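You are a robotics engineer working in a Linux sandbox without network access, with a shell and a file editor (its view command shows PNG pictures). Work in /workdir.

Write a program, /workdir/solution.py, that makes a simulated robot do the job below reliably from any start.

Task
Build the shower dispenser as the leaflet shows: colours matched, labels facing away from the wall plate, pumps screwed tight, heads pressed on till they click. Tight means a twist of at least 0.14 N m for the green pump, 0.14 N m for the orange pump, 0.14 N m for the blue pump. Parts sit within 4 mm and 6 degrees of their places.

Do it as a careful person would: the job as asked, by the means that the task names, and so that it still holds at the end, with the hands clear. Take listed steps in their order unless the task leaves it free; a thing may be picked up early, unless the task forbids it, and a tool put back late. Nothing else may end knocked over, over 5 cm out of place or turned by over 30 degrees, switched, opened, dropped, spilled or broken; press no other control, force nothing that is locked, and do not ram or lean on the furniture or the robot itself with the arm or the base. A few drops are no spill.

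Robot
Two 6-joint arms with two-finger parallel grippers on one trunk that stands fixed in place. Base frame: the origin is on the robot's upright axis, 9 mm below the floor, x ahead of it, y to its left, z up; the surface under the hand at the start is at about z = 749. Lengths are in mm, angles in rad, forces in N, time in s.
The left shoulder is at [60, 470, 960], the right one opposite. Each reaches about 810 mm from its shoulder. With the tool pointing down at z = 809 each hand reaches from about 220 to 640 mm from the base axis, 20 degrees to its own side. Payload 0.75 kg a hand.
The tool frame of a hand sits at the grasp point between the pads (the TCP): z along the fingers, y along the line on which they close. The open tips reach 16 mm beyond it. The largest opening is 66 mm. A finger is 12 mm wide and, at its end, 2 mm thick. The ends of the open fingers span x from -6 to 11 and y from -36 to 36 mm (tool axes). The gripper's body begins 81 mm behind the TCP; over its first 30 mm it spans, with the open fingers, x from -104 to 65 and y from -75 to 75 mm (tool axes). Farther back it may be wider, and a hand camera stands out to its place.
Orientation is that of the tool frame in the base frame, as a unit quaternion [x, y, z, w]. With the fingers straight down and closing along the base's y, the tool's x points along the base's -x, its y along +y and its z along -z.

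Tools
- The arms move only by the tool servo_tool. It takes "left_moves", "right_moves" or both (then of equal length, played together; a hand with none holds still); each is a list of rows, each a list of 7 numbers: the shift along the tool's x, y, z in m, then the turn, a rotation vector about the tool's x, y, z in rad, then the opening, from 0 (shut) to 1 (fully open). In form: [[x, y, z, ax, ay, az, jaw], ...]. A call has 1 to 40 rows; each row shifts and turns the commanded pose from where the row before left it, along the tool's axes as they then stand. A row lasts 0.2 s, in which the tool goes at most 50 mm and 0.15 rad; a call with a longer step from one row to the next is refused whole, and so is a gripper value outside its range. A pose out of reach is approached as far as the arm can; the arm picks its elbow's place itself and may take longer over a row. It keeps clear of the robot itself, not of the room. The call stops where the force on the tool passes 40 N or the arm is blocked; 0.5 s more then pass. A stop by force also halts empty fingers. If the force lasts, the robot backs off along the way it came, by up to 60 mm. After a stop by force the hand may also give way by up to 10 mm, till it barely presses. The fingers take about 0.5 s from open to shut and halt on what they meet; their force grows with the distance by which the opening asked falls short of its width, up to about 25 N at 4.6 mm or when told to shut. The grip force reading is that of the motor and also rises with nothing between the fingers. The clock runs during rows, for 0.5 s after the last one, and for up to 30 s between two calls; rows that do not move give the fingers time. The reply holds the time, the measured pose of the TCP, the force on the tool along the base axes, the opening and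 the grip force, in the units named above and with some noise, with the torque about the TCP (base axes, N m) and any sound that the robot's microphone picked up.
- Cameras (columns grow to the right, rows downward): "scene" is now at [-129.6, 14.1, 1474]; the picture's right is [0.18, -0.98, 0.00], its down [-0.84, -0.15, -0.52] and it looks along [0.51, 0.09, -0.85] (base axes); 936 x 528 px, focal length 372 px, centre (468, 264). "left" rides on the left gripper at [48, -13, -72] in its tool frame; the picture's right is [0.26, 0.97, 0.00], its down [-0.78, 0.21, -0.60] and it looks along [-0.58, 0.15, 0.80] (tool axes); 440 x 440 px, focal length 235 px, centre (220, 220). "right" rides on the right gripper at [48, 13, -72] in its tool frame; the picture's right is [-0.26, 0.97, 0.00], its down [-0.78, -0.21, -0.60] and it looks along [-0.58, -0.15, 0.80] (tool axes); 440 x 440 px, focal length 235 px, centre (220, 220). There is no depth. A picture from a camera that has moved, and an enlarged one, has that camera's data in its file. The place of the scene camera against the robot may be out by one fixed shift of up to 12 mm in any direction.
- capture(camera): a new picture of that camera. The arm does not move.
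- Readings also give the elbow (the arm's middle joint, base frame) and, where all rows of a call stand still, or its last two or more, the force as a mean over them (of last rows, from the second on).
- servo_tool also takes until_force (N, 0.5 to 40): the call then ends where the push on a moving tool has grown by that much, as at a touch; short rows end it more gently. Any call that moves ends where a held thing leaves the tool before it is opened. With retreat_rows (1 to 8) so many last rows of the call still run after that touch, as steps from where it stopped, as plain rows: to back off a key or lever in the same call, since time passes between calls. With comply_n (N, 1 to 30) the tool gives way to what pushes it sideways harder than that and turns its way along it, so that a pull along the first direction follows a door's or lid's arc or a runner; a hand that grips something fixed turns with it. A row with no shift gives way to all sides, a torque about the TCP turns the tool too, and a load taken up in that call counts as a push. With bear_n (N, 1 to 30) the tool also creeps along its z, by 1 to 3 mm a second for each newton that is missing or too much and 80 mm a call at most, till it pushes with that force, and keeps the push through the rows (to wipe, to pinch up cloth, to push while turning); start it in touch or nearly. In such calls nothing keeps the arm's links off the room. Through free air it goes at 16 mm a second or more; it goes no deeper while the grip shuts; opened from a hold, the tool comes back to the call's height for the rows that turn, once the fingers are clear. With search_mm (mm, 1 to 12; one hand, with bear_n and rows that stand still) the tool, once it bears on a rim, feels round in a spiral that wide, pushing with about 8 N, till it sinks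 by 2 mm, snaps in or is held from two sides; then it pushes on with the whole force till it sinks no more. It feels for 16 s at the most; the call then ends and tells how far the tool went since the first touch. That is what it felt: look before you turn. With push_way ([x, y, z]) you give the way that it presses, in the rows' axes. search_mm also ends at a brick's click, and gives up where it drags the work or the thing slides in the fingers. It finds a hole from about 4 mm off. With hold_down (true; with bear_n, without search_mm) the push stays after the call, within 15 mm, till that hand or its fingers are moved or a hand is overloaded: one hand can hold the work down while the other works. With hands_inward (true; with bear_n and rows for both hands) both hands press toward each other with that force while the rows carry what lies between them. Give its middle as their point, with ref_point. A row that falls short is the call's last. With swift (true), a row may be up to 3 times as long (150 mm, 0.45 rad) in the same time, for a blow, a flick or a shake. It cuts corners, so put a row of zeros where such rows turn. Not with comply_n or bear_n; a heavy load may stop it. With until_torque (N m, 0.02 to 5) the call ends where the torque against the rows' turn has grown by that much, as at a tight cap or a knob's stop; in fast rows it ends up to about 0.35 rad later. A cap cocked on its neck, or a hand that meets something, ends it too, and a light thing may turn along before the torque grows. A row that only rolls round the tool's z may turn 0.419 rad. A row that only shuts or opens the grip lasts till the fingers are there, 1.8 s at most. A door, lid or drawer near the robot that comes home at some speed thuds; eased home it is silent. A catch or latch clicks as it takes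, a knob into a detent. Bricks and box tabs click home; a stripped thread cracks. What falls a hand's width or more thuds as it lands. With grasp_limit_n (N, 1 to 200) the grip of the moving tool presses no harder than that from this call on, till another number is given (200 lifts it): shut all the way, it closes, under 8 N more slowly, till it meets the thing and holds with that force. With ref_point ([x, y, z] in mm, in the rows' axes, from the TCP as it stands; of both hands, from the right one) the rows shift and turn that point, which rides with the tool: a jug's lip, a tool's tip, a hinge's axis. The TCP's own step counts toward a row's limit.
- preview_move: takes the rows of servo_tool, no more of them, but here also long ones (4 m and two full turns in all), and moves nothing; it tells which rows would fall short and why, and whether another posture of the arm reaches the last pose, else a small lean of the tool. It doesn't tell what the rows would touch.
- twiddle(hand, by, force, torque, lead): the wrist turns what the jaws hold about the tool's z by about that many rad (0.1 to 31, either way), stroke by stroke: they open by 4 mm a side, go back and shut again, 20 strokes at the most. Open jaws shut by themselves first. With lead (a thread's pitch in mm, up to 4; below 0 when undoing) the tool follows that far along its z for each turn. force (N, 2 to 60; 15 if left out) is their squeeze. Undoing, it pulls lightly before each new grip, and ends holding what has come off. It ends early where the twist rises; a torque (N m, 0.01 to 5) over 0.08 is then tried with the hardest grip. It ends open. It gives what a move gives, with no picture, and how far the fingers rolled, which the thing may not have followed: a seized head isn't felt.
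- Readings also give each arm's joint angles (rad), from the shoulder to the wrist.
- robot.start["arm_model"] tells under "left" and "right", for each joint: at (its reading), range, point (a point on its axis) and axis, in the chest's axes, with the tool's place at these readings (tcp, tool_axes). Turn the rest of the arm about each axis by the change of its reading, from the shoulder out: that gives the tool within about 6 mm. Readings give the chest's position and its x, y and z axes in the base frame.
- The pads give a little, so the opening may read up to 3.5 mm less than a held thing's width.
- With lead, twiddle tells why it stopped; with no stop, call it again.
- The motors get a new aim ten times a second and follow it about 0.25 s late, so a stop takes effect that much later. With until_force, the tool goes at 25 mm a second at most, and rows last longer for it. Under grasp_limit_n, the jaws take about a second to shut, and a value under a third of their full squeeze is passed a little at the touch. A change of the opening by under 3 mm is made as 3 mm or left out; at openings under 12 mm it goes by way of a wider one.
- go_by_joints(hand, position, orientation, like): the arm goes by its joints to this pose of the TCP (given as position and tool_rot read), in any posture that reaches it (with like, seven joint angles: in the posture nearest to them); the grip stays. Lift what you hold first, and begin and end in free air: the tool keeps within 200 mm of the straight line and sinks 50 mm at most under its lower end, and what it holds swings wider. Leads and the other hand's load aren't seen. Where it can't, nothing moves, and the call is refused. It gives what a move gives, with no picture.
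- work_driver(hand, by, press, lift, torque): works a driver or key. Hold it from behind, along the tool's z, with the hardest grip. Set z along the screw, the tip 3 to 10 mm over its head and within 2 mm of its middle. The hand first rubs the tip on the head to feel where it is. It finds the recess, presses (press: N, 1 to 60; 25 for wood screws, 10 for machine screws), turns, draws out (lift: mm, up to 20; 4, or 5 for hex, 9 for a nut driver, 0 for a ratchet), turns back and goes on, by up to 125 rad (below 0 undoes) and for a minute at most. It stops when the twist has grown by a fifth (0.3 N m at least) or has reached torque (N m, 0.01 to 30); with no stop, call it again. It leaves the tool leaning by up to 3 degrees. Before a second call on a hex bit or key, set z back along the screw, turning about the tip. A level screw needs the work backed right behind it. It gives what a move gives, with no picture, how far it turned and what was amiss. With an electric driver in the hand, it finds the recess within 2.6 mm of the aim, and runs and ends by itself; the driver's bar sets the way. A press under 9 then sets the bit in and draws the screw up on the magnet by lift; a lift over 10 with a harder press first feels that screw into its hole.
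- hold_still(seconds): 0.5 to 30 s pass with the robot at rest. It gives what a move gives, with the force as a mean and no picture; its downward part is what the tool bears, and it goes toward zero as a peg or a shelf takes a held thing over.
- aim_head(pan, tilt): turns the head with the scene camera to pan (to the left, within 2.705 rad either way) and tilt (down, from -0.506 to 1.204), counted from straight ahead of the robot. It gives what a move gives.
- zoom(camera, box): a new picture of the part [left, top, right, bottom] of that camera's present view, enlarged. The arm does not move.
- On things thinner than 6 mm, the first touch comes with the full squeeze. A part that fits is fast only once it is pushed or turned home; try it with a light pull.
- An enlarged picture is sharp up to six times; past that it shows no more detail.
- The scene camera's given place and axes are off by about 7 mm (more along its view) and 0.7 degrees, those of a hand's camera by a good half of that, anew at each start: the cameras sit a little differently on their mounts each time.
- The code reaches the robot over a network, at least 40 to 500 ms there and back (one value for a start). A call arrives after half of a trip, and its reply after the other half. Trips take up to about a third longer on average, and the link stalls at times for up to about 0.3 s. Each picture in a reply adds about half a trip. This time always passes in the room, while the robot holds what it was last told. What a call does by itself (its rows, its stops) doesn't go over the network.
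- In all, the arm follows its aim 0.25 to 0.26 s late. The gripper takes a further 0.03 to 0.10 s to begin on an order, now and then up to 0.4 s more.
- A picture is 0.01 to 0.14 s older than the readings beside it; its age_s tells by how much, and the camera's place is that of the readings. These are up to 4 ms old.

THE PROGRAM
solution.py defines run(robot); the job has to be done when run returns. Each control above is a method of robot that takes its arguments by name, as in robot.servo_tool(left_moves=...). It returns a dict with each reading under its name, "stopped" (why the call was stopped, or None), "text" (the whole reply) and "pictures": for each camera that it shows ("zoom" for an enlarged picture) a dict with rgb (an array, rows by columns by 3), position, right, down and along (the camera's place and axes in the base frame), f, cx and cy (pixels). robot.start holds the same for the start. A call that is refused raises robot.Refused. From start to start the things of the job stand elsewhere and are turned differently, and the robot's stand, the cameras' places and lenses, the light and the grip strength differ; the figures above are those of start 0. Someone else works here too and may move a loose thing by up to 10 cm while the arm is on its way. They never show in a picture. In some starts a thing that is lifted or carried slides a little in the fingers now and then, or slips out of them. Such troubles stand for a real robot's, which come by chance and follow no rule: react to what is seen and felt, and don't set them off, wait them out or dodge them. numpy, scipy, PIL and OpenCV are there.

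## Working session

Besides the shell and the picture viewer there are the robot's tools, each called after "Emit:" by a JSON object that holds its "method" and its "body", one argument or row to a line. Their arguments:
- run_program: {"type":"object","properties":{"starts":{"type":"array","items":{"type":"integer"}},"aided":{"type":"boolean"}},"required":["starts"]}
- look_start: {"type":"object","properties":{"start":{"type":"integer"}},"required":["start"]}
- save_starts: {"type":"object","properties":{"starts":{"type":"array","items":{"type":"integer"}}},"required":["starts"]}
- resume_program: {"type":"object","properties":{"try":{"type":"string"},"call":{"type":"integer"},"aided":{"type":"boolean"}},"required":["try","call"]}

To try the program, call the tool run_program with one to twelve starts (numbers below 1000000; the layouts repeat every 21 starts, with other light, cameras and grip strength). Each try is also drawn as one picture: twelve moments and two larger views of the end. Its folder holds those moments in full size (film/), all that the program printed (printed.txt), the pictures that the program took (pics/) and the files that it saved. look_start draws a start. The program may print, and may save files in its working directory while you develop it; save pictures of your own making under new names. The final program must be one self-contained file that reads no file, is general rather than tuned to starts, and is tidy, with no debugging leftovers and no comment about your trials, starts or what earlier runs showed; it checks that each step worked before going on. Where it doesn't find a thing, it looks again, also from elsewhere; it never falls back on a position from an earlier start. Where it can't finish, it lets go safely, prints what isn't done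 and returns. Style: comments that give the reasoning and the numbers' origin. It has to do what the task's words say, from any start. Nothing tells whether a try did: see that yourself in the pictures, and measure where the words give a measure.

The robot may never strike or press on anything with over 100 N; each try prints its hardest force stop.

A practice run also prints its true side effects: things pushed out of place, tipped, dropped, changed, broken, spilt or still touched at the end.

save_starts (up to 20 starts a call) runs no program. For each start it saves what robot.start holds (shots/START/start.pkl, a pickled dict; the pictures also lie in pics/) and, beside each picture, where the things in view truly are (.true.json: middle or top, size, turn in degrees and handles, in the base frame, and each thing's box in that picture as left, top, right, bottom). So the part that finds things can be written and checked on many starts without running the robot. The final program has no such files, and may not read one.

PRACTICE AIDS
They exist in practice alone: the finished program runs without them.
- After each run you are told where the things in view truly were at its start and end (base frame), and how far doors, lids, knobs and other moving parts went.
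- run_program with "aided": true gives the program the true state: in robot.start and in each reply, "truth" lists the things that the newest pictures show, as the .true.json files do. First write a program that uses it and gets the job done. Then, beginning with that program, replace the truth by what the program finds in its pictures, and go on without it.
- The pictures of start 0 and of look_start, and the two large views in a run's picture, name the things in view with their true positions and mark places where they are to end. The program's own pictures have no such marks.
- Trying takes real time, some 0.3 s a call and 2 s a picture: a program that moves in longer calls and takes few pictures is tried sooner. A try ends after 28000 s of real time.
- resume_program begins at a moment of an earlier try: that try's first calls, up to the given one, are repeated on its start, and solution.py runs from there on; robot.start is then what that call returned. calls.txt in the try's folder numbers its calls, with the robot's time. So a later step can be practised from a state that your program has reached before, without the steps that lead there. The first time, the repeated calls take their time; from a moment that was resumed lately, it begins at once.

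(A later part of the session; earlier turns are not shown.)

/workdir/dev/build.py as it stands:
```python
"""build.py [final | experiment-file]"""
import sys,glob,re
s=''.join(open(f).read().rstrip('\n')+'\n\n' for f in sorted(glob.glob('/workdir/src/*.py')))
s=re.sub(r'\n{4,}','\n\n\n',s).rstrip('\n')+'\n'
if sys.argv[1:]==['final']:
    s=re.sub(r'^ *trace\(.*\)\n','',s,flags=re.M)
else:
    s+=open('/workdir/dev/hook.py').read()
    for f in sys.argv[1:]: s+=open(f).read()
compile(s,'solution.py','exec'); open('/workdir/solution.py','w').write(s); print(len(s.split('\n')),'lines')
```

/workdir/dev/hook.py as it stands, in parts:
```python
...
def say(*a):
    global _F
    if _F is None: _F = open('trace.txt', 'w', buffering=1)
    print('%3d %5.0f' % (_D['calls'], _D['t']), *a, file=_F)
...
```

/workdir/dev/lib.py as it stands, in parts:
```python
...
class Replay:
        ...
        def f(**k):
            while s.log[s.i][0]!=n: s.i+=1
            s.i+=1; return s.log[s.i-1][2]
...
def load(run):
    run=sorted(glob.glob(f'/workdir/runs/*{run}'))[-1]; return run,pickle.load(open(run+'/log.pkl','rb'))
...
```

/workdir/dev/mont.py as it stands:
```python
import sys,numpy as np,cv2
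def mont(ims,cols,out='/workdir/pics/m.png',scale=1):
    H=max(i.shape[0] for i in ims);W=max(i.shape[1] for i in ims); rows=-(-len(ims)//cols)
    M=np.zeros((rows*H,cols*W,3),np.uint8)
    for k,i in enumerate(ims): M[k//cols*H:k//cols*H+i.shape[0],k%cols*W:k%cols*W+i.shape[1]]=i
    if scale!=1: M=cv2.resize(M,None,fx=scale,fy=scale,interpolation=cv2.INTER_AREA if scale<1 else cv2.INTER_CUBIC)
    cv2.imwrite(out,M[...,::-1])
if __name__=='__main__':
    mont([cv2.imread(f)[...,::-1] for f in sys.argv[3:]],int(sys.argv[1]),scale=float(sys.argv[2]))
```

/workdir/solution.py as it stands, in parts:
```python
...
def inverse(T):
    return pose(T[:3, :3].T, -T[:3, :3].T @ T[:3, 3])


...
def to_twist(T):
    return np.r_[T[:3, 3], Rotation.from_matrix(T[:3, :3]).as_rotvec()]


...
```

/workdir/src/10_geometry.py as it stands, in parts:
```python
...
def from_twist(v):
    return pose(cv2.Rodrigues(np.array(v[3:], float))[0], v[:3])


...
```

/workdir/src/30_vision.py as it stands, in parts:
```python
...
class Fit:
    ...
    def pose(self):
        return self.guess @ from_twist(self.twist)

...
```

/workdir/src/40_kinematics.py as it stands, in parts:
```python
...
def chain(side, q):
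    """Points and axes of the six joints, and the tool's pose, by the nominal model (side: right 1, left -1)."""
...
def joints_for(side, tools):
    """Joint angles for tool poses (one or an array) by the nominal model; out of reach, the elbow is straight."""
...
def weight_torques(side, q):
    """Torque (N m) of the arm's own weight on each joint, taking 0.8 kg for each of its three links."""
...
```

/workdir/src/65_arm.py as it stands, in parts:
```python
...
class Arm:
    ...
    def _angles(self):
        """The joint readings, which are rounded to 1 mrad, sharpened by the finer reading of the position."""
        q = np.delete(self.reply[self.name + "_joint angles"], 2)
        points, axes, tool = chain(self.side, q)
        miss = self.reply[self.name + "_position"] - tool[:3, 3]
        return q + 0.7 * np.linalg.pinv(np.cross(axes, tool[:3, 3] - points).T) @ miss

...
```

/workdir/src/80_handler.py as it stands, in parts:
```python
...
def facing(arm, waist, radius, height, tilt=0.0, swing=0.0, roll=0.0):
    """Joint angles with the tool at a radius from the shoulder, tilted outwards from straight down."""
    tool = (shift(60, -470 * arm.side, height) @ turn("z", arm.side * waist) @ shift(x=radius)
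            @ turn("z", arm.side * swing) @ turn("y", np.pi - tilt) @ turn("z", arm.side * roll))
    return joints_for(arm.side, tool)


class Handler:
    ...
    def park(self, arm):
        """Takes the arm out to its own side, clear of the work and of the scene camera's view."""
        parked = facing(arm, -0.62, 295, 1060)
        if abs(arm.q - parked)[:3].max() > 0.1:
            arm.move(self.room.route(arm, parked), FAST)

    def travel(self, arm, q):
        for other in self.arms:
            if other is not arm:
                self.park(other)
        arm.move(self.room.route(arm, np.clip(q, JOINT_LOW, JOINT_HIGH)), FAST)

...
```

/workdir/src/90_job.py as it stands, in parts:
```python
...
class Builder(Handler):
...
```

```bash
cd /workdir && cat > dev/t12.py <<'E'
from lib import *
from scipy.optimize import least_squares
np.set_printoptions(precision=2)
data=[]
for run in sys.argv[1:]:
    _,D=load(run); last={}
    for n,k,r in D['log']:
        if n!='servo_tool':
            if n not in('capture','zoom','aim_head','hold_still'): last={}
            continue
        h='left' if 'left_moves' in k else 'right'; side=1 if h=='right' else -1
        q=np.delete(r[h+'_joint angles'],2); P,A,T=chain(side,q); q=q+.7*np.linalg.pinv(np.cross(A,T[:3,3]-P).T)@(r[h+'_position']-T[:3,3])
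        tau=np.cross(A,T[:3,3]-P)@r[h+'_ft_force']/1000+A@r[h+'_wrist_torque']
        M=np.eye(4)
        for row in k[h+'_moves']: M=M@from_twist(np.r_[np.array(row[:3])*1000,row[3:6]])
        cur=dict(q=q,tau=tau,g=weight_torques(side,q),way=r.get('way'),side=side,M=M,n=len(k[h+'_moves']),touch=r.get('touching'),len=np.linalg.norm(np.array(k[h+'_moves'])[:,:3],axis=1).sum()*1000,op=r[h+'_opening'])
        if h in last and not r['stopped']: data.append((last[h],cur))
        last[h]=cur
print(len(data))
W=np.array([b['way'] for a,b in data if b['way'] is not None and not b['touch'] and b['op']>5]); TA=np.array([b['tau'] for a,b in data if b['way'] is not None and not b['touch']and b['op']>5]); G=np.array([b['g'] for a,b in data if b['way'] is not None and not b['touch']and b['op']>5])
for j in range(6):
    X=np.c_[W[:,j],W[:,j]*abs(G[:,j]),G[:,j],np.ones(len(W))]; c=np.linalg.lstsq(X,TA[:,j],rcond=None)[0]; print(j,c,'res %.3f'%(1.48*np.median(abs(TA[:,j]-X@c))))
def res(f,sel):
    out=[]
    for a,b in sel:
        out.append(joints_for(a['side'],chain(a['side'],f(a))[2]@b['M'])-f(b))
    return np.array(out)*1000
sel=[(a,b) for a,b in data if a['way'] is not None and b['way'] is not None and not a['touch'] and not b['touch'] and min(a['op'],b['op'])>5]
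def f1(p): return lambda s:s['q']+(s['way']*(p[:6]+p[6:12]*abs(s['g']))-p[12:18]*s['g'])/1000
def f2(p): return lambda s:s['q']+(-s['tau']*p[:6]-p[6:12]*s['g'])/1000
def f3(p): return lambda s:s['q']+(s['way']*(p[:6]+p[6:12]*abs(s['g']))-p[12:18]*s['g']-s['tau']*p[18:24])/1000
for f,n in((f1,18),(f2,12),(f3,24)):
    r=least_squares(lambda p:np.r_[res(f(p),sel).ravel(),p*.01],np.zeros(n),loss='soft_l1',f_scale=3); print(r.x.reshape(-1,6))
    R=res(f(r.x),sel); L=np.array([b['len'] for a,b in sel])
    for lo,hi in((0,15),(15,100),(100,400),(400,1e4)): m=(L>lo)&(L<=hi); print('  ',lo,hi,m.sum(),1.48*np.median(abs(R[m]),0))
E
python3 dev/t12.py 008_start0 008_start1 009_start6 009_start11
```

```text
229
0 [0.03 0.   0.   0.01] res 0.556
1 [-1.04  0.03  0.28 -1.37] res 1.519
2 [-1.01 -0.53 -0.07  0.75] res 1.690
3 [-0.07  0.45  0.37  0.02] res 0.272
4 [-0.64  2.71 -1.63  0.41] res 2.308
5 [-0.   -0.16 -0.08  0.  ] res 0.055
[[  1.94   3.88   3.47   2.14   2.52   2.71]
 [ -0.     1.44   0.74   1.66   0.39 -13.43]
 [  0.     2.77   2.15  11.93   5.97   1.09]]
   0 15 8 [3.37 1.82 5.45 1.68 3.12 2.72]
   15 100 45 [4.18 3.61 4.44 4.36 4.97 5.69]
   100 400 99 [3.33 4.43 6.49 3.68 7.05 5.24]
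   400 10000.0 34 [5.4  4.77 9.15 3.28 6.68 2.8 ]
[[-0.39  2.05  1.59  2.59 -0.33 22.34]
 [ 0.    1.39  2.64 21.25  7.8  -7.14]]
   0 15 8 [ 3.89 14.04  5.86  6.04  2.66  4.5 ]
   15 100 45 [ 5.58 20.44  5.89  4.91  6.03  6.27]
   100 400 99 [ 4.   14.31  8.65  6.17  8.61  8.72]
   400 10000.0 34 [ 6.38 14.39  8.99 10.76  8.21  6.17]
[[ 1.95  4.16  3.7   2.06  2.54  2.46]
 [-0.    1.43 -0.4   1.92  0.63 -9.05]
 [ 0.    2.76  2.01 11.59  6.69 -2.77]
 [-0.11 -0.03  1.13  0.55  0.09  8.62]]
   0 15 8 [3.44 1.55 5.43 1.6  3.38 3.96]
   15 100 45 [4.22 3.32 4.64 4.02 4.63 5.15]
   100 400 99 [3.43 4.42 5.49 3.6  6.33 5.06]
   400 10000.0 34 [5.68 3.57 8.77 3.47 5.74 4.03]
```

```bash
cd /workdir && cat >> dev/t12.py <<'E'
r=least_squares(lambda p:np.r_[res(f1(p),sel).ravel(),p*.01],np.zeros(18),loss='soft_l1',f_scale=3); f=f1(r.x)
R=res(f,sel); C=np.array([to_twist(inverse(chain(a['side'],f(a))[2]@b['M'])@chain(a['side'],f(b))[2]) for a,b in sel])*[1,1,1,1e3,1e3,1e3]
print('cart',1.48*np.median(abs(C),0))
idx=[i for i in range(len(sel)-1) if sel[i][1] is sel[i+1][0]]
for X in R,C:
    Xc=np.clip(X,-3*np.median(abs(X),0)*1.48,3*np.median(abs(X),0)*1.48)
    print('auto',[round(np.corrcoef(Xc[idx,j],Xc[np.array(idx)+1,j])[0,1],2) for j in range(6)]); print(np.corrcoef(Xc.T))
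dq=np.array([b['q']-a['q'] for a,b in sel])*1000
print('gain',[(round(np.polyfit(dq[:,j],R[:,j],1)[0],4)) for j in range(6)])
_,D=load('008_start0'); L=D['log']
for (n0,k0,r0),(n1,k1,r1) in list(zip(L,L[1:]))[10:70]:
    if n0=='servo_tool' and (n1!='servo_tool' or not np.any(np.array(list(k1.values())[0])[:,:6])):
        h='left' if 'left_moves' in k0 else 'right'; print(n1,np.array(r1[h+'_position'])-r0[h+'_position'],end=' | ')
E
python3 dev/t12.py 008_start0 008_start1 009_start6 009_start11 | tail -19; ls runs/00[2-5]*; sed -n 1,60p runs/004_start1/solution.py | tail -30
```

```text
   15 100 45 [4.22 3.32 4.64 4.02 4.63 5.15]
   100 400 99 [3.43 4.42 5.49 3.6  6.33 5.06]
   400 10000.0 34 [5.68 3.57 8.77 3.47 5.74 4.03]
cart [1.47 1.26 1.6  4.15 3.44 4.95]
auto [np.float64(-0.28), np.float64(-0.25), np.float64(-0.25), np.float64(-0.39), np.float64(-0.34), np.float64(-0.15)]
[[ 1.   -0.01  0.08  0.05 -0.2   0.23]
 [-0.01  1.   -0.64 -0.04  0.34 -0.14]
 [ 0.08 -0.64  1.    0.11 -0.7  -0.04]
 [ 0.05 -0.04  0.11  1.   -0.15 -0.42]
 [-0.2   0.34 -0.7  -0.15  1.    0.01]
 [ 0.23 -0.14 -0.04 -0.42  0.01  1.  ]]
auto [np.float64(-0.29), np.float64(-0.02), np.float64(-0.35), np.float64(-0.21), np.float64(-0.12), np.float64(-0.38)]
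[[ 1.   -0.01  0.23  0.11  0.49 -0.11]
 [-0.01  1.    0.1  -0.44 -0.2  -0.01]
 [ 0.23  0.1   1.    0.    0.14  0.12]
 [ 0.11 -0.44  0.    1.    0.1  -0.09]
 [ 0.49 -0.2   0.14  0.1   1.   -0.  ]
 [-0.11 -0.01  0.12 -0.09 -0.    1.  ]]
gain [np.float64(-0.0004), np.float64(-0.0), np.float64(-0.0002), np.float64(0.0003), np.float64(0.0008), np.float64(0.0005)]
runs/002_start1:
pics

runs/003_start1:
calls.txt
film
film.png
pics
printed.txt
solution.py

runs/004_start1:
calls.txt
film
film.png
log.pkl
pics
printed.txt
solution.py

runs/005_start0:
calls.txt
cams.pkl
film
film.png
log.pkl
pics
printed.txt
solution.py

runs/005_start1:
calls.txt
cams.pkl
film
film.png
log.pkl
pics
printed.txt
solution.py
    # tool z leans by tilt toward azimuth az
    R0=np.diag([-1.,1,-1])
    return Rot.from_euler('z',az).as_matrix()@Rot.from_euler('y',-tilt).as_matrix()@R0@Rot.from_euler('z',roll).as_matrix()
def run(robot):
    print(os.getcwd(), os.cpu_count(), sys.version)
    t=time.time(); a=np.random.rand(600,600); [np.sort(a,axis=0) for _ in range(50)]; print('bench',time.time()-t)
    def call(n,**k):
        t=time.time()
        try: r=getattr(robot,n)(**k)
        except robot.Refused as e:
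            print('refused',n,k,e); return None
        LOG.append((n,k,r)); r['wall']=time.time()-t
        return r
    LOG.append(('start',{},robot.start))
    call('go_by_joints',hand='right',position=[250,-640,1080],orientation=[0,1,0,0])
    r=call('go_by_joints',hand='left',position=[350,150,960],orientation=[0,1,0,0])
    print(r['left_position'],r['wall'])
    def step(row,n=1,**k):
        r=call('servo_tool',left_moves=[row]*n,**k)
        print(row,n,r['t'],r['left_position'],r['left_tool_rot'],r['left_ft_force'],r['left_joint angles'],list(r['pictures']),round(r['wall'],2))
        return r
    r=step([0,0,0,0,0,0,1]); print(r['text'], list(r))
    step([0,0,0,0,0,0,1])
    for ax in range(3):
        for sg in (1,-1):
            for i in range(6):
                row=[0,0,0,0,0,0,1]; row[ax]=sg*0.001
                step(row)
    r=call('preview_move',left_moves=[[-0.4,0,0,0,0,0,1]]); print(r)
    pickle.dump(LOG,open('log.pkl','wb'))Traceback (most recent call last):
  File "/workdir/dev/t12.py", line 48, in <module>
    h='left' if 'left_moves' in k0 else 'right'; print(n1,np.array(r1[h+'_position'])-r0[h+'_position'],end=' | ')
                                                                   ~~^^^^^^^^^^^^^^^
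KeyError: 'right_position'
```

```bash
cd /workdir && cat > dev/e2.py <<'E'
def experiment(robot):
    H=Builder(robot); L,R=H.arms
    H.park(R); H.travel(L,facing(L,0.6,450,930))
    def row(x=0,y=0,z=0): return [x/1e3,y/1e3,z/1e3,0,0,0,1]
    for name,rows in (('2rows',[row(z=-10),row(z=10)]),('12rows',[row(z=-10/6)]*6+[row(z=10/6)]*6),('zeros',[row(z=-10),row(z=10)]+[row()]*3),('tiny',[row(z=-10),row(z=9.97)]+[row(z=.01)]*3),('diag',[row(-5,-5,-5)]*3+[row(5,5,5)]*3+[row()]*2),('dither',[row(z=-10),row(z=10)]+[row(*(np.array(v)*s)) for s in (4,3,2,1) for v in((1,1,1),(-2,-2,-2),(1,1,1))]+[row()]*2),('null',[row(z=-.01),row(z=.01)])):
        X=[];Q=[]
        for i in range(14):
            r=robot.servo_tool(left_moves=rows); X.append(np.r_[r['left_position'],(Rotation.from_quat(r['left_tool_rot'])*Rotation.from_matrix(chain(-1,L.q)[2][:3,:3]).inv()).as_rotvec()*1e3]); Q.append(np.delete(r['left_joint angles'],2)*1e3)
        X=np.array(X)[1:];Q=np.array(Q)[1:]
        say(name,'mean',X.mean(0),'sd',X.std(0),'d1',np.diff(X,axis=0).std(0),'d4',(X[4:]-X[:-4]).std(0),'q d1',np.diff(Q,axis=0).std(0))
        say('   ',(X-X.mean(0))[:,:3].T.round(1).tolist())
E
python3 dev/build.py dev/e2.py
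```

```text
1850 lines
```

Emit:
{"method": "run_program", "body": {
  "starts": [0],
  "aided": true
}}

```text
start 0: the program ran to its end; ended at 238 s after 102 calls; force stops 0; side effects: none; picture: runs/010_start0/film.png
truly, at the start (base frame, mm): dispenser bracket middle [467.0, 45.0, 784.0], turned -80.0 degrees; shampoo bottle middle [637.0, 193.0, 822.0], turned 9.0 degrees; green collar middle [504.0, 285.0, 754.0], turned -119.0 degrees; conditioner bottle middle [523.0, 372.0, 822.0], turned 148.0 degrees; orange collar middle [550.0, 521.0, 754.0], turned 156.0 degrees; body wash bottle middle [620.0, 100.0, 822.0], turned -71.0 degrees; blue collar middle [622.0, 287.0, 754.0], turned -38.0 degrees; neck plate middle [323.0, 163.0, 757.0], turned -93.0 degrees; green pump middle [266.0, -256.0, 761.0], turned -169.0 degrees; green pump head middle [370.0, -319.0, 758.0], turned -121.0 degrees; orange pump middle [364.0, -23.0, 761.0], turned -8.0 degrees; orange pump head middle [326.0, -242.0, 758.0], turned 128.0 degrees; blue pump middle [478.0, -169.0, 761.0], turned 177.0 degrees; blue pump head middle [306.0, -92.0, 758.0], turned 150.0 degrees
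truly, at the end (base frame, mm): dispenser bracket middle [467.0, 45.0, 784.0], turned -80.0 degrees; shampoo bottle middle [637.0, 193.0, 822.0], turned 9.0 degrees; green collar middle [504.0, 285.0, 754.0], turned -119.0 degrees; conditioner bottle middle [523.0, 372.0, 822.0], turned 148.0 degrees; orange collar middle [550.0, 521.0, 754.0], turned 156.0 degrees; body wash bottle middle [620.0, 100.0, 822.0], turned -71.0 degrees; blue collar middle [622.0, 287.0, 754.0], turned -38.0 degrees; neck plate middle [323.0, 163.0, 757.0], turned -93.0 degrees; green pump middle [266.0, -256.0, 761.0], turned -169.0 degrees; green pump head middle [370.0, -319.0, 758.0], turned -121.0 degrees; orange pump middle [364.0, -23.0, 761.0], turned -8.0 degrees; orange pump head middle [326.0, -242.0, 758.0], turned 128.0 degrees; blue pump middle [478.0, -169.0, 761.0], turned 177.0 degrees; blue pump head middle [306.0, -92.0, 758.0], turned 150.0 degrees; dispenser leaflet middle [803.0, 48.0, 882.0], turned -92.0 degrees
```

```bash
cd /workdir && cat runs/010_start0/trace.txt | sed 's/, /,/g'
```

```text
  3     5     mv r   [ 299. -642. 1057.] miss [-0.8 -0.9 -3.3] [-15   4   7  16  -5 -17] F [ 8 -6  3] op 66.0
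  4     8     mv l   [434. 215. 930.] miss [ 2.7 -1.4  0.3] [ -3   7 -12   5   1  -2] F [ 1 -2  6] op 66.0
 18    26 2rows mean [431.3 216.4 926.4   6.6   9.7  -1.2] sd [0.3 0.2 0.4 0.8 1.1 0. ] d1 [0.2 0.1 0.5 0.8 1.3 0. ] d4 [0.3 0.2 0.5 0.8 0.9 0. ] q d1 [0.  0.  1.3 0.  1.4 0. ]
 18    26     [[0.8,0.4,0.1,-0.0,0.3,0.1,-0.1,-0.3,-0.4,-0.0,0.1,-0.1,-0.3],[-0.5,-0.1,0.1,0.1,-0.0,0.1,0.1,0.2,0.2,0.1,-0.0,-0.0,0.1],[0.6,0.0,-0.1,-0.1,0.1,0.4,-0.5,-0.7,-0.4,0.4,0.4,-0.3,-0.3]]
 32    73 12rows mean [431.5 216.3 926.    5.3   8.5  -1.2] sd [0.4 0.3 0.7 1.4 1.3 0. ] d1 [0.8 0.5 1.2 2.1 2.  0. ] d4 [0.7 0.4 1.  2.5 2.3 0. ] q d1 [0.  0.  3.9 0.  2.8 0. ]
 32    73     [[0.1,-0.4,0.7,-0.6,0.4,-0.7,-0.3,0.3,0.0,0.2,0.5,-0.4,-0.2],[-0.1,0.2,-0.5,0.3,-0.3,0.4,0.0,-0.2,0.0,-0.1,-0.4,0.4,0.3],[0.1,-0.4,1.3,-1.1,0.6,-0.9,-0.3,0.4,0.4,0.2,0.9,-0.2,-0.6]]
 46   100 zeros mean [430.7 216.7 925.3   7.   10.9  -1.3] sd [0.6 0.4 0.9 1.6 2.5 0.2] d1 [0.5 0.4 0.8 1.6 2.6 0.2] d4 [1.1 0.8 1.8 2.8 4.2 0.3] q d1 [0.  0.  3.  0.  2.6 0. ]
 46   100     [[-0.0,0.3,0.8,0.7,0.4,-0.2,-0.5,-1.2,-0.9,0.2,0.4,0.4,-0.3],[0.2,0.1,-0.6,-0.6,-0.4,0.4,0.3,0.8,0.5,-0.1,-0.2,-0.2,0.3],[0.3,0.7,1.1,0.8,0.8,-0.7,-1.8,-1.7,-1.0,0.6,0.2,0.2,0.2]]
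 60   127 tiny mean [431.7 216.1 926.9   4.9   8.7  -1.2] sd [0.4 0.3 0.5 1.2 1.5 0.2] d1 [0.5 0.3 0.5 1.6 1.6 0.2] d4 [0.5 0.4 0.5 1.9 2.5 0.2] q d1 [0.  0.  1.6 0.  3.  0. ]
 60   127     [[0.2,0.2,0.7,0.4,-0.1,0.0,-0.1,-0.1,-0.9,-0.5,0.5,-0.3,-0.1],[-0.0,-0.1,-0.4,-0.2,-0.0,-0.0,-0.0,0.3,0.6,0.4,-0.3,0.2,0.1],[-0.0,0.6,0.6,0.5,0.2,0.3,0.3,-0.8,-0.6,0.1,0.2,-0.3,-0.7]]
 74   162 diag mean [430.4 214.9 917.7  15.4  24.1  -2. ] sd [0.5 0.7 0.6 0.3 0.9 0.5] d1 [0.7 0.8 1.1 0.2 0.5 0.8] d4 [0.7 0.9 0.7 0.3 1.  0.6] q d1 [1.9 2.4 4.  0.  3.5 2.2]
 74   162     [[-0.1,-0.3,-0.0,0.1,-0.3,0.3,0.4,1.0,-0.1,-1.3,-0.0,0.7,-0.2],[0.3,0.9,-0.6,-1.0,-0.5,0.4,1.0,0.4,-0.4,0.0,0.9,-0.5,-1.3],[-0.5,0.9,-0.1,0.4,-0.2,0.7,-0.3,0.4,-1.4,-0.1,-0.8,0.5,-0.1]]
 88   220 dither mean [430.1 217.2 920.2  12.3  19.1  -1.1] sd [0.6 0.5 0.8 1.3 2.  1.3] d1 [1.  0.7 1.  1.5 2.8 2.1] d4 [0.8 0.7 1.2 1.8 2.6 1.9] q d1 [1.9 1.4 3.9 0.  1.4 1. ]
 88   220     [[0.8,-0.6,-1.2,0.5,0.0,0.8,-0.7,0.3,0.2,0.4,0.5,-0.9,-0.1],[-0.3,0.8,-0.7,-0.1,0.5,-0.6,0.1,0.2,-0.3,-0.5,-0.2,0.4,0.6],[-1.2,-1.6,-0.7,0.6,0.0,1.5,-0.6,0.1,0.5,0.7,1.0,-0.2,-0.2]]
102   238 null mean [430.  217.8 920.   14.4  20.9   0.7] sd [0. 0. 0. 0. 0. 0.] d1 [0. 0. 0. 0. 0. 0.] d4 [0. 0. 0. 0. 0. 0.] q d1 [0. 0. 0. 0. 0. 0.]
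102   238     [[0.0,0.0,0.0,0.0,0.0,0.0,0.0,0.0,0.0,0.0,0.0,0.0,0.0],[-0.0,-0.0,-0.0,-0.0,-0.0,-0.0,-0.0,-0.0,-0.0,-0.0,-0.0,-0.0,-0.0],[0.0,0.0,0.0,0.0,0.0,0.0,0.0,0.0,0.0,0.0,0.0,0.0,0.0]]
```

```bash
cd /workdir && cat > dev/t13.py <<'E'
from lib import *
from scipy.optimize import least_squares
np.set_printoptions(precision=1)
for run in sys.argv[1:]:
  _,D=load(run)
  for h,side in(('left',-1),('right',1)):
    S=[];M=np.eye(4)
    for n,k,r in D['log']:
        if n!='servo_tool' or h+'_moves' not in k: continue
        q=np.delete(r[h+'_joint angles'],2); P,A,T=chain(side,q); q=q+.7*np.linalg.pinv(np.cross(A,T[:3,3]-P).T)@(r[h+'_position']-T[:3,3])
        for row in k[h+'_moves']: M=M@from_twist(np.r_[np.array(row[:3])*1000,row[3:6]])
        if r.get('way') is not None and not r['touching'] and r[h+'_opening']>5: S.append(dict(q=q,g=weight_torques(side,q),way=r['way'],M=M,want=r['want']))
    if len(S)<20: continue
    A0=chain(side,S[0]['q'])[2]
    def res(p):
        return np.array([(joints_for(side,A0@from_twist(p[18:]*[1,1,1,1e-3,1e-3,1e-3])@inverse(S[0]['M'])@s['M'])-s['q'])*1000-(s['way']*(p[:6]+p[6:12]*abs(s['g']))-p[12:18]*s['g']) for s in S])
    r=least_squares(lambda p:np.r_[res(p).ravel(),p*.01,p[6:12]*[9,0,0,9,9,9]],np.zeros(24),loss='soft_l1',f_scale=3); R=res(r.x)
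    print(run,h,len(S),r.x[:6],r.x[7:9],r.x[13:17],r.x[18:]); print('   res',R.std(0),'diff',np.diff(R,axis=0).std(0))
    if run=='008_start0': print(np.c_[R,[s['way'] for s in S]][8:40].round().astype(int).T)
E
python3 dev/t13.py 008_start0 009_start6 009_start11
```

```text
008_start0 left 50 [ 2.8  2.7 -0.9  1.8  2.9  1.8] [1.7 2.1] [ 3.   0.9 13.  14.8] [ -0.4   4.2  -6.7  -3.6 -24.2  -3.4]
   res [2.6 3.4 7.1 2.7 4.4 4.2] diff [2.9 3.8 8.3 3.9 5.4 5.4]
[[ -1  -1   2   4   0   0   1   1  -2  -1  -1   0   0   1   0   1   2  -3  -7  -5  -1   1  -2   0   6   2   0   3   0  -2   0   3]
 [ -1   1   0  -2  -3   0 -10  -2  -1   0   8   1   1   3   7   4   4   3  -4  -3   1  -1   0  -3   1   0   4   0  -5   5   7   3]
 [  2  16   6   6   2   3   7   9   2  -1 -21  -3  -6 -10  -7  -1   3  -3  -1  -5  -1   1  -2   1  -4  -8   0  -5   8 -19 -11  -2]
 [  3   2  -1  -1  -1   1  -3   1  -1   0  -1   1  -1  -2  -2  -2  -2  -3   2   0  -1   4   6   0  -2  -8   1  -6   8   1   2   0]
 [ -6  -6   0  -5  -6  -7  -5  -7   1   5   7  -2   0   3   1   1   0   4   2  -6   2  -3   0   1   2   4   3   3   0  -3   0  -2]
 [ -5  -3  -2   3  -4  -1   7   0  -2   3  -1   1  -1  -5  -4  -1  -3   1  -9   3   6   3  -2   0   7   6   5   8 -11  -5   0   1]
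 [  1  -1  -1   1   1  -1  -1  -1  -1  -1   1  -1   1   1  -1   1   1   1   1   1   1   1   1   1  -1   1  -1   1  -1   1  -1  -1]
 [  1  -1  -1   1  -1   1   1  -1   1  -1   1  -1  -1   1   1   1  -1   1  -1   1   1   1  -1  -1   1   1  -1   1  -1   1   1   1]
 [  1  -1   1  -1  -1  -1   1   1  -1  -1  -1   1   1  -1   1   1   1   1  -1   1   1   1   1  -1  -1  -1  -1  -1  -1   1  -1   1]
 [ -1   1  -1   1   1  -1  -1  -1  -1   1   1   1   1  -1   1  -1   1  -1   1  -1  -1  -1   1   1   1   1  -1   1  -1  -1   1  -1]
 [  1  -1  -1  -1   1  -1  -1   1  -1   1   1  -1  -1   1  -1  -1  -1  -1   1  -1  -1   1  -1   1  -1  -1   1  -1   1  -1  -1   1]
 [ -1   1   1  -1  -1  -1   1   1   1  -1   1   1   1  -1  -1   1   1  -1  -1  -1  -1   1  -1  -1  -1  -1  -1  -1   1   1   1   1]]
009_start6 left 24 [1.3 6.4 3.4 2.7 0.3 4.5] [ 1.2 -0.3] [ 2.6  2.3 10.7  2.1] [  2.4   0.9  -6.    3.6 -21.    0.1]
   res [3.6 4.5 8.5 3.  4.8 3.8] diff [ 4.9  6.7 12.   4.9  6.9  5. ]
009_start6 right 44 [2.4 2.4 7.6 3.3 3.8 2.1] [1.6 0.7] [2.5 2.2 9.4 2.8] [  2.    0.8  -1.5  -1.4 -12.2  -3. ]
   res [2.9 4.1 7.1 3.5 5.1 4.9] diff [ 3.6  6.1 10.8  5.2  6.9  6.7]
009_start11 left 28 [1.2 7.1 5.3 2.5 2.3 2.6] [1.  0.6] [2.6 2.8 3.8 9. ] [  1.9   0.1  -5.2  -2.6 -22.2   1.7]
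   res [2.7 2.5 5.2 3.  4.1 3.5] diff [3.9 3.9 7.7 3.6 6.2 4.7]
009_start11 right 42 [ 1.9  2.  -0.5  3.   3.1  1.4] [1.8 2.3] [ 3.   1.5  7.3 10.1] [  2.6  -2.2  -4.8  -1.5 -16.4   3.4]
   res [3.  2.6 4.5 2.9 4.  5.1] diff [4.1 2.8 5.2 3.7 5.5 6.8]
```

```bash
cd /workdir && cat > dev/e2.py <<'E'
def experiment(robot):
    H=Builder(robot); L,R=H.arms
    H.park(R); H.travel(L,facing(L,0.6,450,930))
    aim=[L.aim.copy()]; a0=aim[0].copy()
    def go(qs):
        rows=[]
        for q in qs:
            s=to_twist(inverse(chain(-1,aim[0])[2])@chain(-1,q)[2]); rows.append(np.r_[s[:3]/1e3,s[3:],1].tolist()); aim[0]=q
        r=robot.servo_tool(left_moves=rows); L.reply=r; return (L._angles()-aim[0])*1e3
    d=np.array([1,1,-1,1,1,1.])
    for name,amp,n in(('big',.16,4),('mid',.04,2)):
        X=np.array([go([a0-d*amp*s for s in np.r_[np.linspace(0,1,n+1)[1:],np.linspace(1,0,n+1)[1:]]]) for i in range(10)]); say(name,X.mean(0),X.std(0))
    for rep in range(2):
        for sg in (1,-1):
            go([a0+d*(.06-sg*.1)]); X=np.array([go([a0+d*(.06+sg*s)]) for s in np.linspace(-.06,.06,13)])[::sg]; say('sweep',sg,'\n',X.T.round().astype(int))
E
python3 dev/build.py dev/e2.py
```

```text
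1854 lines
```

Emit:
{"method": "run_program", "body": {
  "starts": [0],
  "aided": true
}}

```text
start 0: the program ran to its end; ended at 114 s after 80 calls; force stops 0; side effects: none; picture: runs/011_start0/film.png
truly, at the start (base frame, mm): dispenser bracket middle [467.0, 45.0, 784.0], turned -80.0 degrees; shampoo bottle middle [637.0, 193.0, 822.0], turned 9.0 degrees; green collar middle [504.0, 285.0, 754.0], turned -119.0 degrees; conditioner bottle middle [523.0, 372.0, 822.0], turned 148.0 degrees; orange collar middle [550.0, 521.0, 754.0], turned 156.0 degrees; body wash bottle middle [620.0, 100.0, 822.0], turned -71.0 degrees; blue collar middle [622.0, 287.0, 754.0], turned -38.0 degrees; neck plate middle [323.0, 163.0, 757.0], turned -93.0 degrees; green pump middle [266.0, -256.0, 761.0], turned -169.0 degrees; green pump head middle [370.0, -319.0, 758.0], turned -121.0 degrees; orange pump middle [364.0, -23.0, 761.0], turned -8.0 degrees; orange pump head middle [326.0, -242.0, 758.0], turned 128.0 degrees; blue pump middle [478.0, -169.0, 761.0], turned 177.0 degrees; blue pump head middle [306.0, -92.0, 758.0], turned 150.0 degrees
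truly, at the end (base frame, mm): dispenser bracket middle [467.0, 45.0, 784.0], turned -80.0 degrees; shampoo bottle middle [637.0, 193.0, 822.0], turned 9.0 degrees; green collar middle [504.0, 285.0, 754.0], turned -119.0 degrees; conditioner bottle middle [523.0, 372.0, 822.0], turned 148.0 degrees; orange collar middle [550.0, 521.0, 754.0], turned 156.0 degrees; body wash bottle middle [620.0, 100.0, 822.0], turned -71.0 degrees; blue collar middle [622.0, 287.0, 754.0], turned -38.0 degrees; neck plate middle [323.0, 163.0, 757.0], turned -93.0 degrees; green pump middle [266.0, -256.0, 761.0], turned -169.0 degrees; green pump head middle [370.0, -319.0, 758.0], turned -121.0 degrees; orange pump middle [364.0, -23.0, 761.0], turned -8.0 degrees; orange pump head middle [326.0, -242.0, 758.0], turned 128.0 degrees; blue pump middle [478.0, -169.0, 761.0], turned 177.0 degrees; blue pump head middle [306.0, -92.0, 758.0], turned 150.0 degrees; dispenser leaflet middle [803.0, 48.0, 882.0], turned -92.0 degrees
```

```bash
cd /workdir && cat runs/011_start0/trace.txt
```

```text
  3     5     mv r   [ 299. -643. 1057.] miss [-0.9 -1.4 -3.3] [-15   4   7  14  -6 -14] F [ 8 -6  3] op 66.0
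  4     8     mv l   [434. 215. 930.] miss [ 2.7 -1.4  0.3] [ -3   7 -12   5   1  -2] F [ 1 -2  6] op 66.0
 14    33 big [ -1.  -14.4  20.8  -0.8  -5.8  -7.3] [2.9 2.6 4.  1.4 3.7 5.3]
 24    51 mid [ -3.6 -14.2  21.4   0.5  -6.2  -7.4] [2.5 2.4 4.  2.4 3.7 2.7]
 38    66 sweep 1 
 [[ -5  -1  -1  -1   0  -6  -3  -1   0   1  -1  -5  -1]
 [ -9 -11 -14 -12 -12 -13  -9 -13  -9  -9  -8 -10 -10]
 [ 15  15  21  18  18  22  14  17  13  13  11  12  13]
 [  4  -1  -1   0  -5   4  -2  -2  -1  -6  -7   0  -5]
 [ -6  -2  -5  -5  -5  -7  -2  -7  -1  -2  -3  -3   0]
 [-13  -3  -6  -7  -8  -6  -4  -5  -6   3   0  -8  -3]]
 52    82 sweep -1 
 [[ 3  5  1  5  0  4  0  1  1  0  0  0 -4]
 [19 20 24 24 25 22 24 19 24 23 24 21 20]
 [-4 -3 -3 -7 -6 -1  0  3 -2 -1 -2  5  5]
 [ 7  2  5  0  6  4  8  5  6  4  5  5  4]
 [10  7  9  8  9  5  2 -3  5  0  5 -4 -4]
 [-3  4 -2  0  2  3 -4 -7  1 -2 -3 -7 -1]]
 66    98 sweep 1 
 [[  5  -4  -4   0   0  -3  -2  -3  -2  -3   0  -6  -3]
 [ -8  -9 -15  -9  -8 -10 -10 -13 -13 -13  -9 -12 -12]
 [ 13  15  20  11  12  17  16  21  19  20  12  18  17]
 [ -3   1   3  -2  -1  -1  -2  -3  -3  -1  -6   0  -5]
 [ -4  -4  -6   1   1  -4  -5 -10  -7  -9   0  -3  -4]
 [ -1  -4  -9  -3  -5  -4  -2  -7  -6  -9  -3 -13 -10]]
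 80   114 sweep -1 
 [[ 3  4  5  4  3  3  3  3  2  0 -3 -3 -5]
 [16 17 15 18 19 20 15 20 16 18 21 18 20]
 [ 4  1  6  3  0 -3  3  0  5  4  1  3 -4]
 [ 9  8  5  5  2  6  5  5  4  4  5  5  1]
 [ 4  7  2  4  3  8 -1  6  1  5  7  4 12]
 [-1 -1  1  2 -1 -2  3  0 -3 -2 -5 -8 -3]]
```

```bash
cd /workdir && cat > dev/e2.py <<'E'
def experiment(robot):
    H=Builder(robot); L,R=H.arms
    H.park(R); H.travel(L,facing(L,0.6,450,930))
    aim=[L.aim.copy()]; a0=aim[0].copy()
    def go(qs):
        rows=[]
        for q in qs:
            s=to_twist(inverse(chain(-1,aim[0])[2])@chain(-1,q)[2]); rows.append(np.r_[s[:3]/1e3,s[3:],1].tolist()); aim[0]=q
        r=robot.servo_tool(left_moves=rows); L.reply=r; return (L._angles()-a0)*1e3
    for d,st in(([1,0,0,0,0,0],.0005),([1,0,0,0,0,0],.002),([1,1,-1,1,1,1],.001),([0,0,0,0,0,1],.02),([0,0,1,0,0,0],.02)):
        d=np.array(d)
        go([a0-d*.04,a0]); X=np.array([go([a0+d*st*s]) for s in range(1,21)]); say('sweep',d,st,'\n',(X-(st>.01)*np.arange(1,21)[:,None]*d*st*1e3).T.round().astype(int))
E
python3 dev/build.py dev/e2.py
```

```text
1851 lines
```

Emit:
{"method": "run_program", "body": {
  "starts": [0],
  "aided": true
}}

```text
start 0: the program ran to its end; ended at 104 s after 89 calls; force stops 0; side effects: none; picture: runs/012_start0/film.png
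truly, at the start (base frame, mm): dispenser bracket middle [467.0, 45.0, 784.0], turned -80.0 degrees; shampoo bottle middle [637.0, 193.0, 822.0], turned 9.0 degrees; green collar middle [504.0, 285.0, 754.0], turned -119.0 degrees; conditioner bottle middle [523.0, 372.0, 822.0], turned 148.0 degrees; orange collar middle [550.0, 521.0, 754.0], turned 156.0 degrees; body wash bottle middle [620.0, 100.0, 822.0], turned -71.0 degrees; blue collar middle [622.0, 287.0, 754.0], turned -38.0 degrees; neck plate middle [323.0, 163.0, 757.0], turned -93.0 degrees; green pump middle [266.0, -256.0, 761.0], turned -169.0 degrees; green pump head middle [370.0, -319.0, 758.0], turned -121.0 degrees; orange pump middle [364.0, -23.0, 761.0], turned -8.0 degrees; orange pump head middle [326.0, -242.0, 758.0], turned 128.0 degrees; blue pump middle [478.0, -169.0, 761.0], turned 177.0 degrees; blue pump head middle [306.0, -92.0, 758.0], turned 150.0 degrees
truly, at the end (base frame, mm): dispenser bracket middle [467.0, 45.0, 784.0], turned -80.0 degrees; shampoo bottle middle [637.0, 193.0, 822.0], turned 9.0 degrees; green collar middle [504.0, 285.0, 754.0], turned -119.0 degrees; conditioner bottle middle [523.0, 372.0, 822.0], turned 148.0 degrees; orange collar middle [550.0, 521.0, 754.0], turned 156.0 degrees; body wash bottle middle [620.0, 100.0, 822.0], turned -71.0 degrees; blue collar middle [622.0, 287.0, 754.0], turned -38.0 degrees; neck plate middle [323.0, 163.0, 757.0], turned -93.0 degrees; green pump middle [266.0, -256.0, 761.0], turned -169.0 degrees; green pump head middle [370.0, -319.0, 758.0], turned -121.0 degrees; orange pump middle [364.0, -23.0, 761.0], turned -8.0 degrees; orange pump head middle [326.0, -242.0, 758.0], turned 128.0 degrees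; blue pump middle [478.0, -169.0, 761.0], turned 177.0 degrees; blue pump head middle [306.0, -92.0, 758.0], turned 150.0 degrees; dispenser leaflet middle [803.0, 48.0, 882.0], turned -92.0 degrees
e "solution.py", line 1850, in experiment
    go([a0-d*.04,a0]); X=np.array([go([a0+d*st*s]) for s in range(1,21)]); say('sweep',d,st,'\n',(X-(st>.01)*np.arange(1,21)[:,None]*d*st*1e3).T.round().astype(int))
    ~~^^^^^^^^^^^^^^^
  File "solution.py", line 1847, in go
    r=robot.servo_tool(left_moves=rows); L.reply=r; return (L._angles()-a0)*1e3
  File "solution.py", line 1772, in f
    r = getattr(s._r, n)(**k); _D['t'] = r.get('t', _D['t'])
           ~~~~~~~~~~~~^^
Refused: row 1 steps farther than a row can; nothing moved
```

```bash
cd /workdir && cat runs/012_start0/trace.txt | tail -n +3
```

```text
 25    32 sweep [1 0 0 0 0 0] 0.0005 
 [[-2 -2 -2 -1 -1  0  0  1  3  3  2  3  4  4  4  4  4  4  4  6]
 [-7 -7 -7 -7 -7 -7 -7 -7 -7 -7 -7 -7 -6 -7 -7 -7 -7 -7 -7 -6]
 [ 3  3  3  5  5  5  5  5  5  5  5  7  8  9  9  9  9  9  9  9]
 [ 4  4  4  4  4  4  4  4  4  4  4  4  4  4  4  4  4  4  4  4]
 [ 1  1  1  1  1  0  0  1  1  1  1  1  1  0  0  0  0  0  0  0]
 [-5 -3 -3 -1 -1 -3 -3 -3 -3 -3 -3 -3 -3 -3 -3 -3 -3 -3 -3 -3]]
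 46    56 sweep [1 0 0 0 0 0] 0.002 
 [[-3  0  2  5  6 10 11 15 16 17 18 20 23 23 23 27 31 32 33 36]
 [-6 -7 -7 -7 -7 -6 -7 -6 -7 -7 -7 -7 -7 -6 -6 -6 -6 -6 -6 -6]
 [ 9 10 10 10 10  8  9  9  8  8  8  8  8  8  8  8  8  8  8 13]
 [ 4  4  4  4  4  4  4  4  4  4  4  4  4  4  4  4  4  4  4  4]
 [ 0  0  1  4  4  1 -2 -1  6  6  6  6  3 -1 -1  1  3  3  3 -5]
 [-6 -3 -1 -1 -1 -1 -1  1 -1 -1 -1 -1 -1 -1 -1 -1 -1 -1 -1 -1]]
 67    80 sweep [ 1  1 -1  1  1  1] 0.001 
 [[ 2  2  2  2  2  2  3  4  7  7 11 11 11 12 11 12 13 13 15 15]
 [-8 -8 -8 -8 -9 -9 -5 -4 -4 -4 -2 -1 -1 -1  2  5  5  5  5  6]
 [16 15 15 15 13 13 10  9  8  8  5  5  5  5  3  1  1  1  1  1]
 [ 0  0  0  0 11 11 11 11 11 11 11 11 11 11 21 19 19 19 19 19]
 [-4 -3 -3 -3  3  3  4  6  8  8  8  8  8  8 13 15 15 15 15 18]
 [-3 -1 -1  1  1  1  1  2  6  6  9  9  9  9  7  9 11 11 13 14]]
 88   103 sweep [0 0 0 0 0 1] 0.02 
 [[ -4  -4  -4  -3  -3  -3  -2  -2  -2  -2  -2  -1  -2  -1  -1  -1  -1  -1  -2  -2]
 [  7   7   7   7   7   6   7   6   6   6   7   6   6   6   6   6   7   6   6   6]
 [  7   8   8   7   7  12  12  12  12  14  14  14  14  14  14  14  14  14  14  14]
 [  2   2   2   2   2   2   2   2   2   2   2   2   2   2   4   5   0   2   2   0]
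 [  1   1   1   3   4   1  -3   1  -1  -4   1  -1  -3  -3  -3  -3  -1  -3  -1  -1]
 [-11 -10  -4  -4  -7  -1  -3  -6  -7  -8   0  -2  -6  -4  -5 -12  -4 -10  -2  -9]]
 89   103 Traceback (most recent call last):
  File "solution.py", line 1831, in run
    try: (globals().get('experiment') or _run)(robot)
         ~~~~~~~~~~~~~~~~~~~~~~~~~~~~~~~~~~~~~^^^^^^^
  File "solution.py", line 1850, in experiment
    go([a0-d*.04,a0]); X=np.array([go([a0+d*st*s]) for s in range(1,21)]); say('sweep',d,st,'\n',(X-(st>.01)*np.arange(1,21)[:,None]*d*st*1e3).T.round().astype(int))
    ~~^^^^^^^^^^^^^^^
  File "solution.py", line 1847, in go
    r=robot.servo_tool(left_moves=rows); L.reply=r; return (L._angles()-a0)*1e3
  File "solution.py", line 1772, in f
    r = getattr(s._r, n)(**k); _D['t'] = r.get('t', _D['t'])
           ~~~~~~~~~~~~^^
Refused: row 1 steps farther than a row can; nothing moved
```

```bash
cd /workdir && cat > dev/t14.py <<'E'
from lib import *
np.set_printoptions(precision=2)
_,D=load('011_start0'); L=D['log']; M=np.eye(4); E=[]
for n,k,r in L[4:]:
    for row in k['left_moves']: M=M@from_twist(np.r_[np.array(row[:3])*1000,row[3:6]])
    T=pose(Rotation.from_quat(r['left_tool_rot']).as_matrix(),r['left_position'])
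    if not E: T0=T
    E.append(to_twist(inverse(T0@M)@T)*[1,1,1,1e3,1e3,1e3])
E=np.array(E)
for a,b in((0,10),(10,20),(21,34),(35,48),(49,62),(63,76)): print(E[a:b].std(0), np.diff(E[a:b],axis=0).std(0)/1.414)
print(E[:20].T.round(1))
E
python3 dev/t14.py
```

```text
[0.66 1.15 1.3  1.26 1.86 2.11] [0.53 1.43 0.85 1.15 2.21 2.36]
[0.54 0.83 0.73 2.15 1.63 2.04] [0.55 0.92 0.64 2.08 1.51 1.66]
[0.74 0.64 0.7  2.9  1.46 3.13] [0.44 0.46 0.37 3.02 1.64 3.28]
[0.52 1.16 0.77 2.1  3.02 3.85] [0.34 0.55 0.62 2.14 3.33 4.08]
[0.33 1.08 0.52 2.29 2.06 2.68] [0.37 0.8  0.35 2.66 1.46 2.31]
[0.58 1.9  0.58 2.61 2.51 2.58] [0.32 0.45 0.5  1.8  2.84 2.84]
[[ 0.  -1.1 -0.3 -1.4 -1.3 -0.7 -1.7 -1.3 -1.3 -2.5 -1.5 -0.9 -1.4 -1.1 -1.2 -0.8 -0.7  0.2 -1.7 -1.7]
 [-0.   0.4  3.7 -0.1  1.9  1.4  0.3  0.8  2.3  0.8  1.   3.4  1.5  1.1  1.3  3.   2.4  2.8  1.5  2.5]
 [-0.  -0.4 -0.2 -1.6 -2.7 -3.7 -2.7 -0.1  0.1 -0.9 -0.8 -0.2 -1.3 -1.2 -2.5 -2.  -0.7 -1.   0.1 -0.8]
 [-0.  -0.   2.5  1.9  1.3  1.3  1.9 -1.2 -1.3  1.3  1.9  1.9 -1.9 -1.9  2.5  5.   1.3  1.3  4.4  0.6]
 [ 0.   0.   1.3 -0.6 -2.5 -2.5 -0.6 -3.8  2.5 -2.5 -0.6 -0.6  0.6  0.6  1.3  2.6 -2.5 -2.5  0.7  1.9]
 [ 0.   6.3  3.8  0.   0.   3.8  1.9  0.   3.8  1.9  1.9  1.9 -0.  -0.   0.  -4.4 -2.5 -2.5  1.9 -0. ]]
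```

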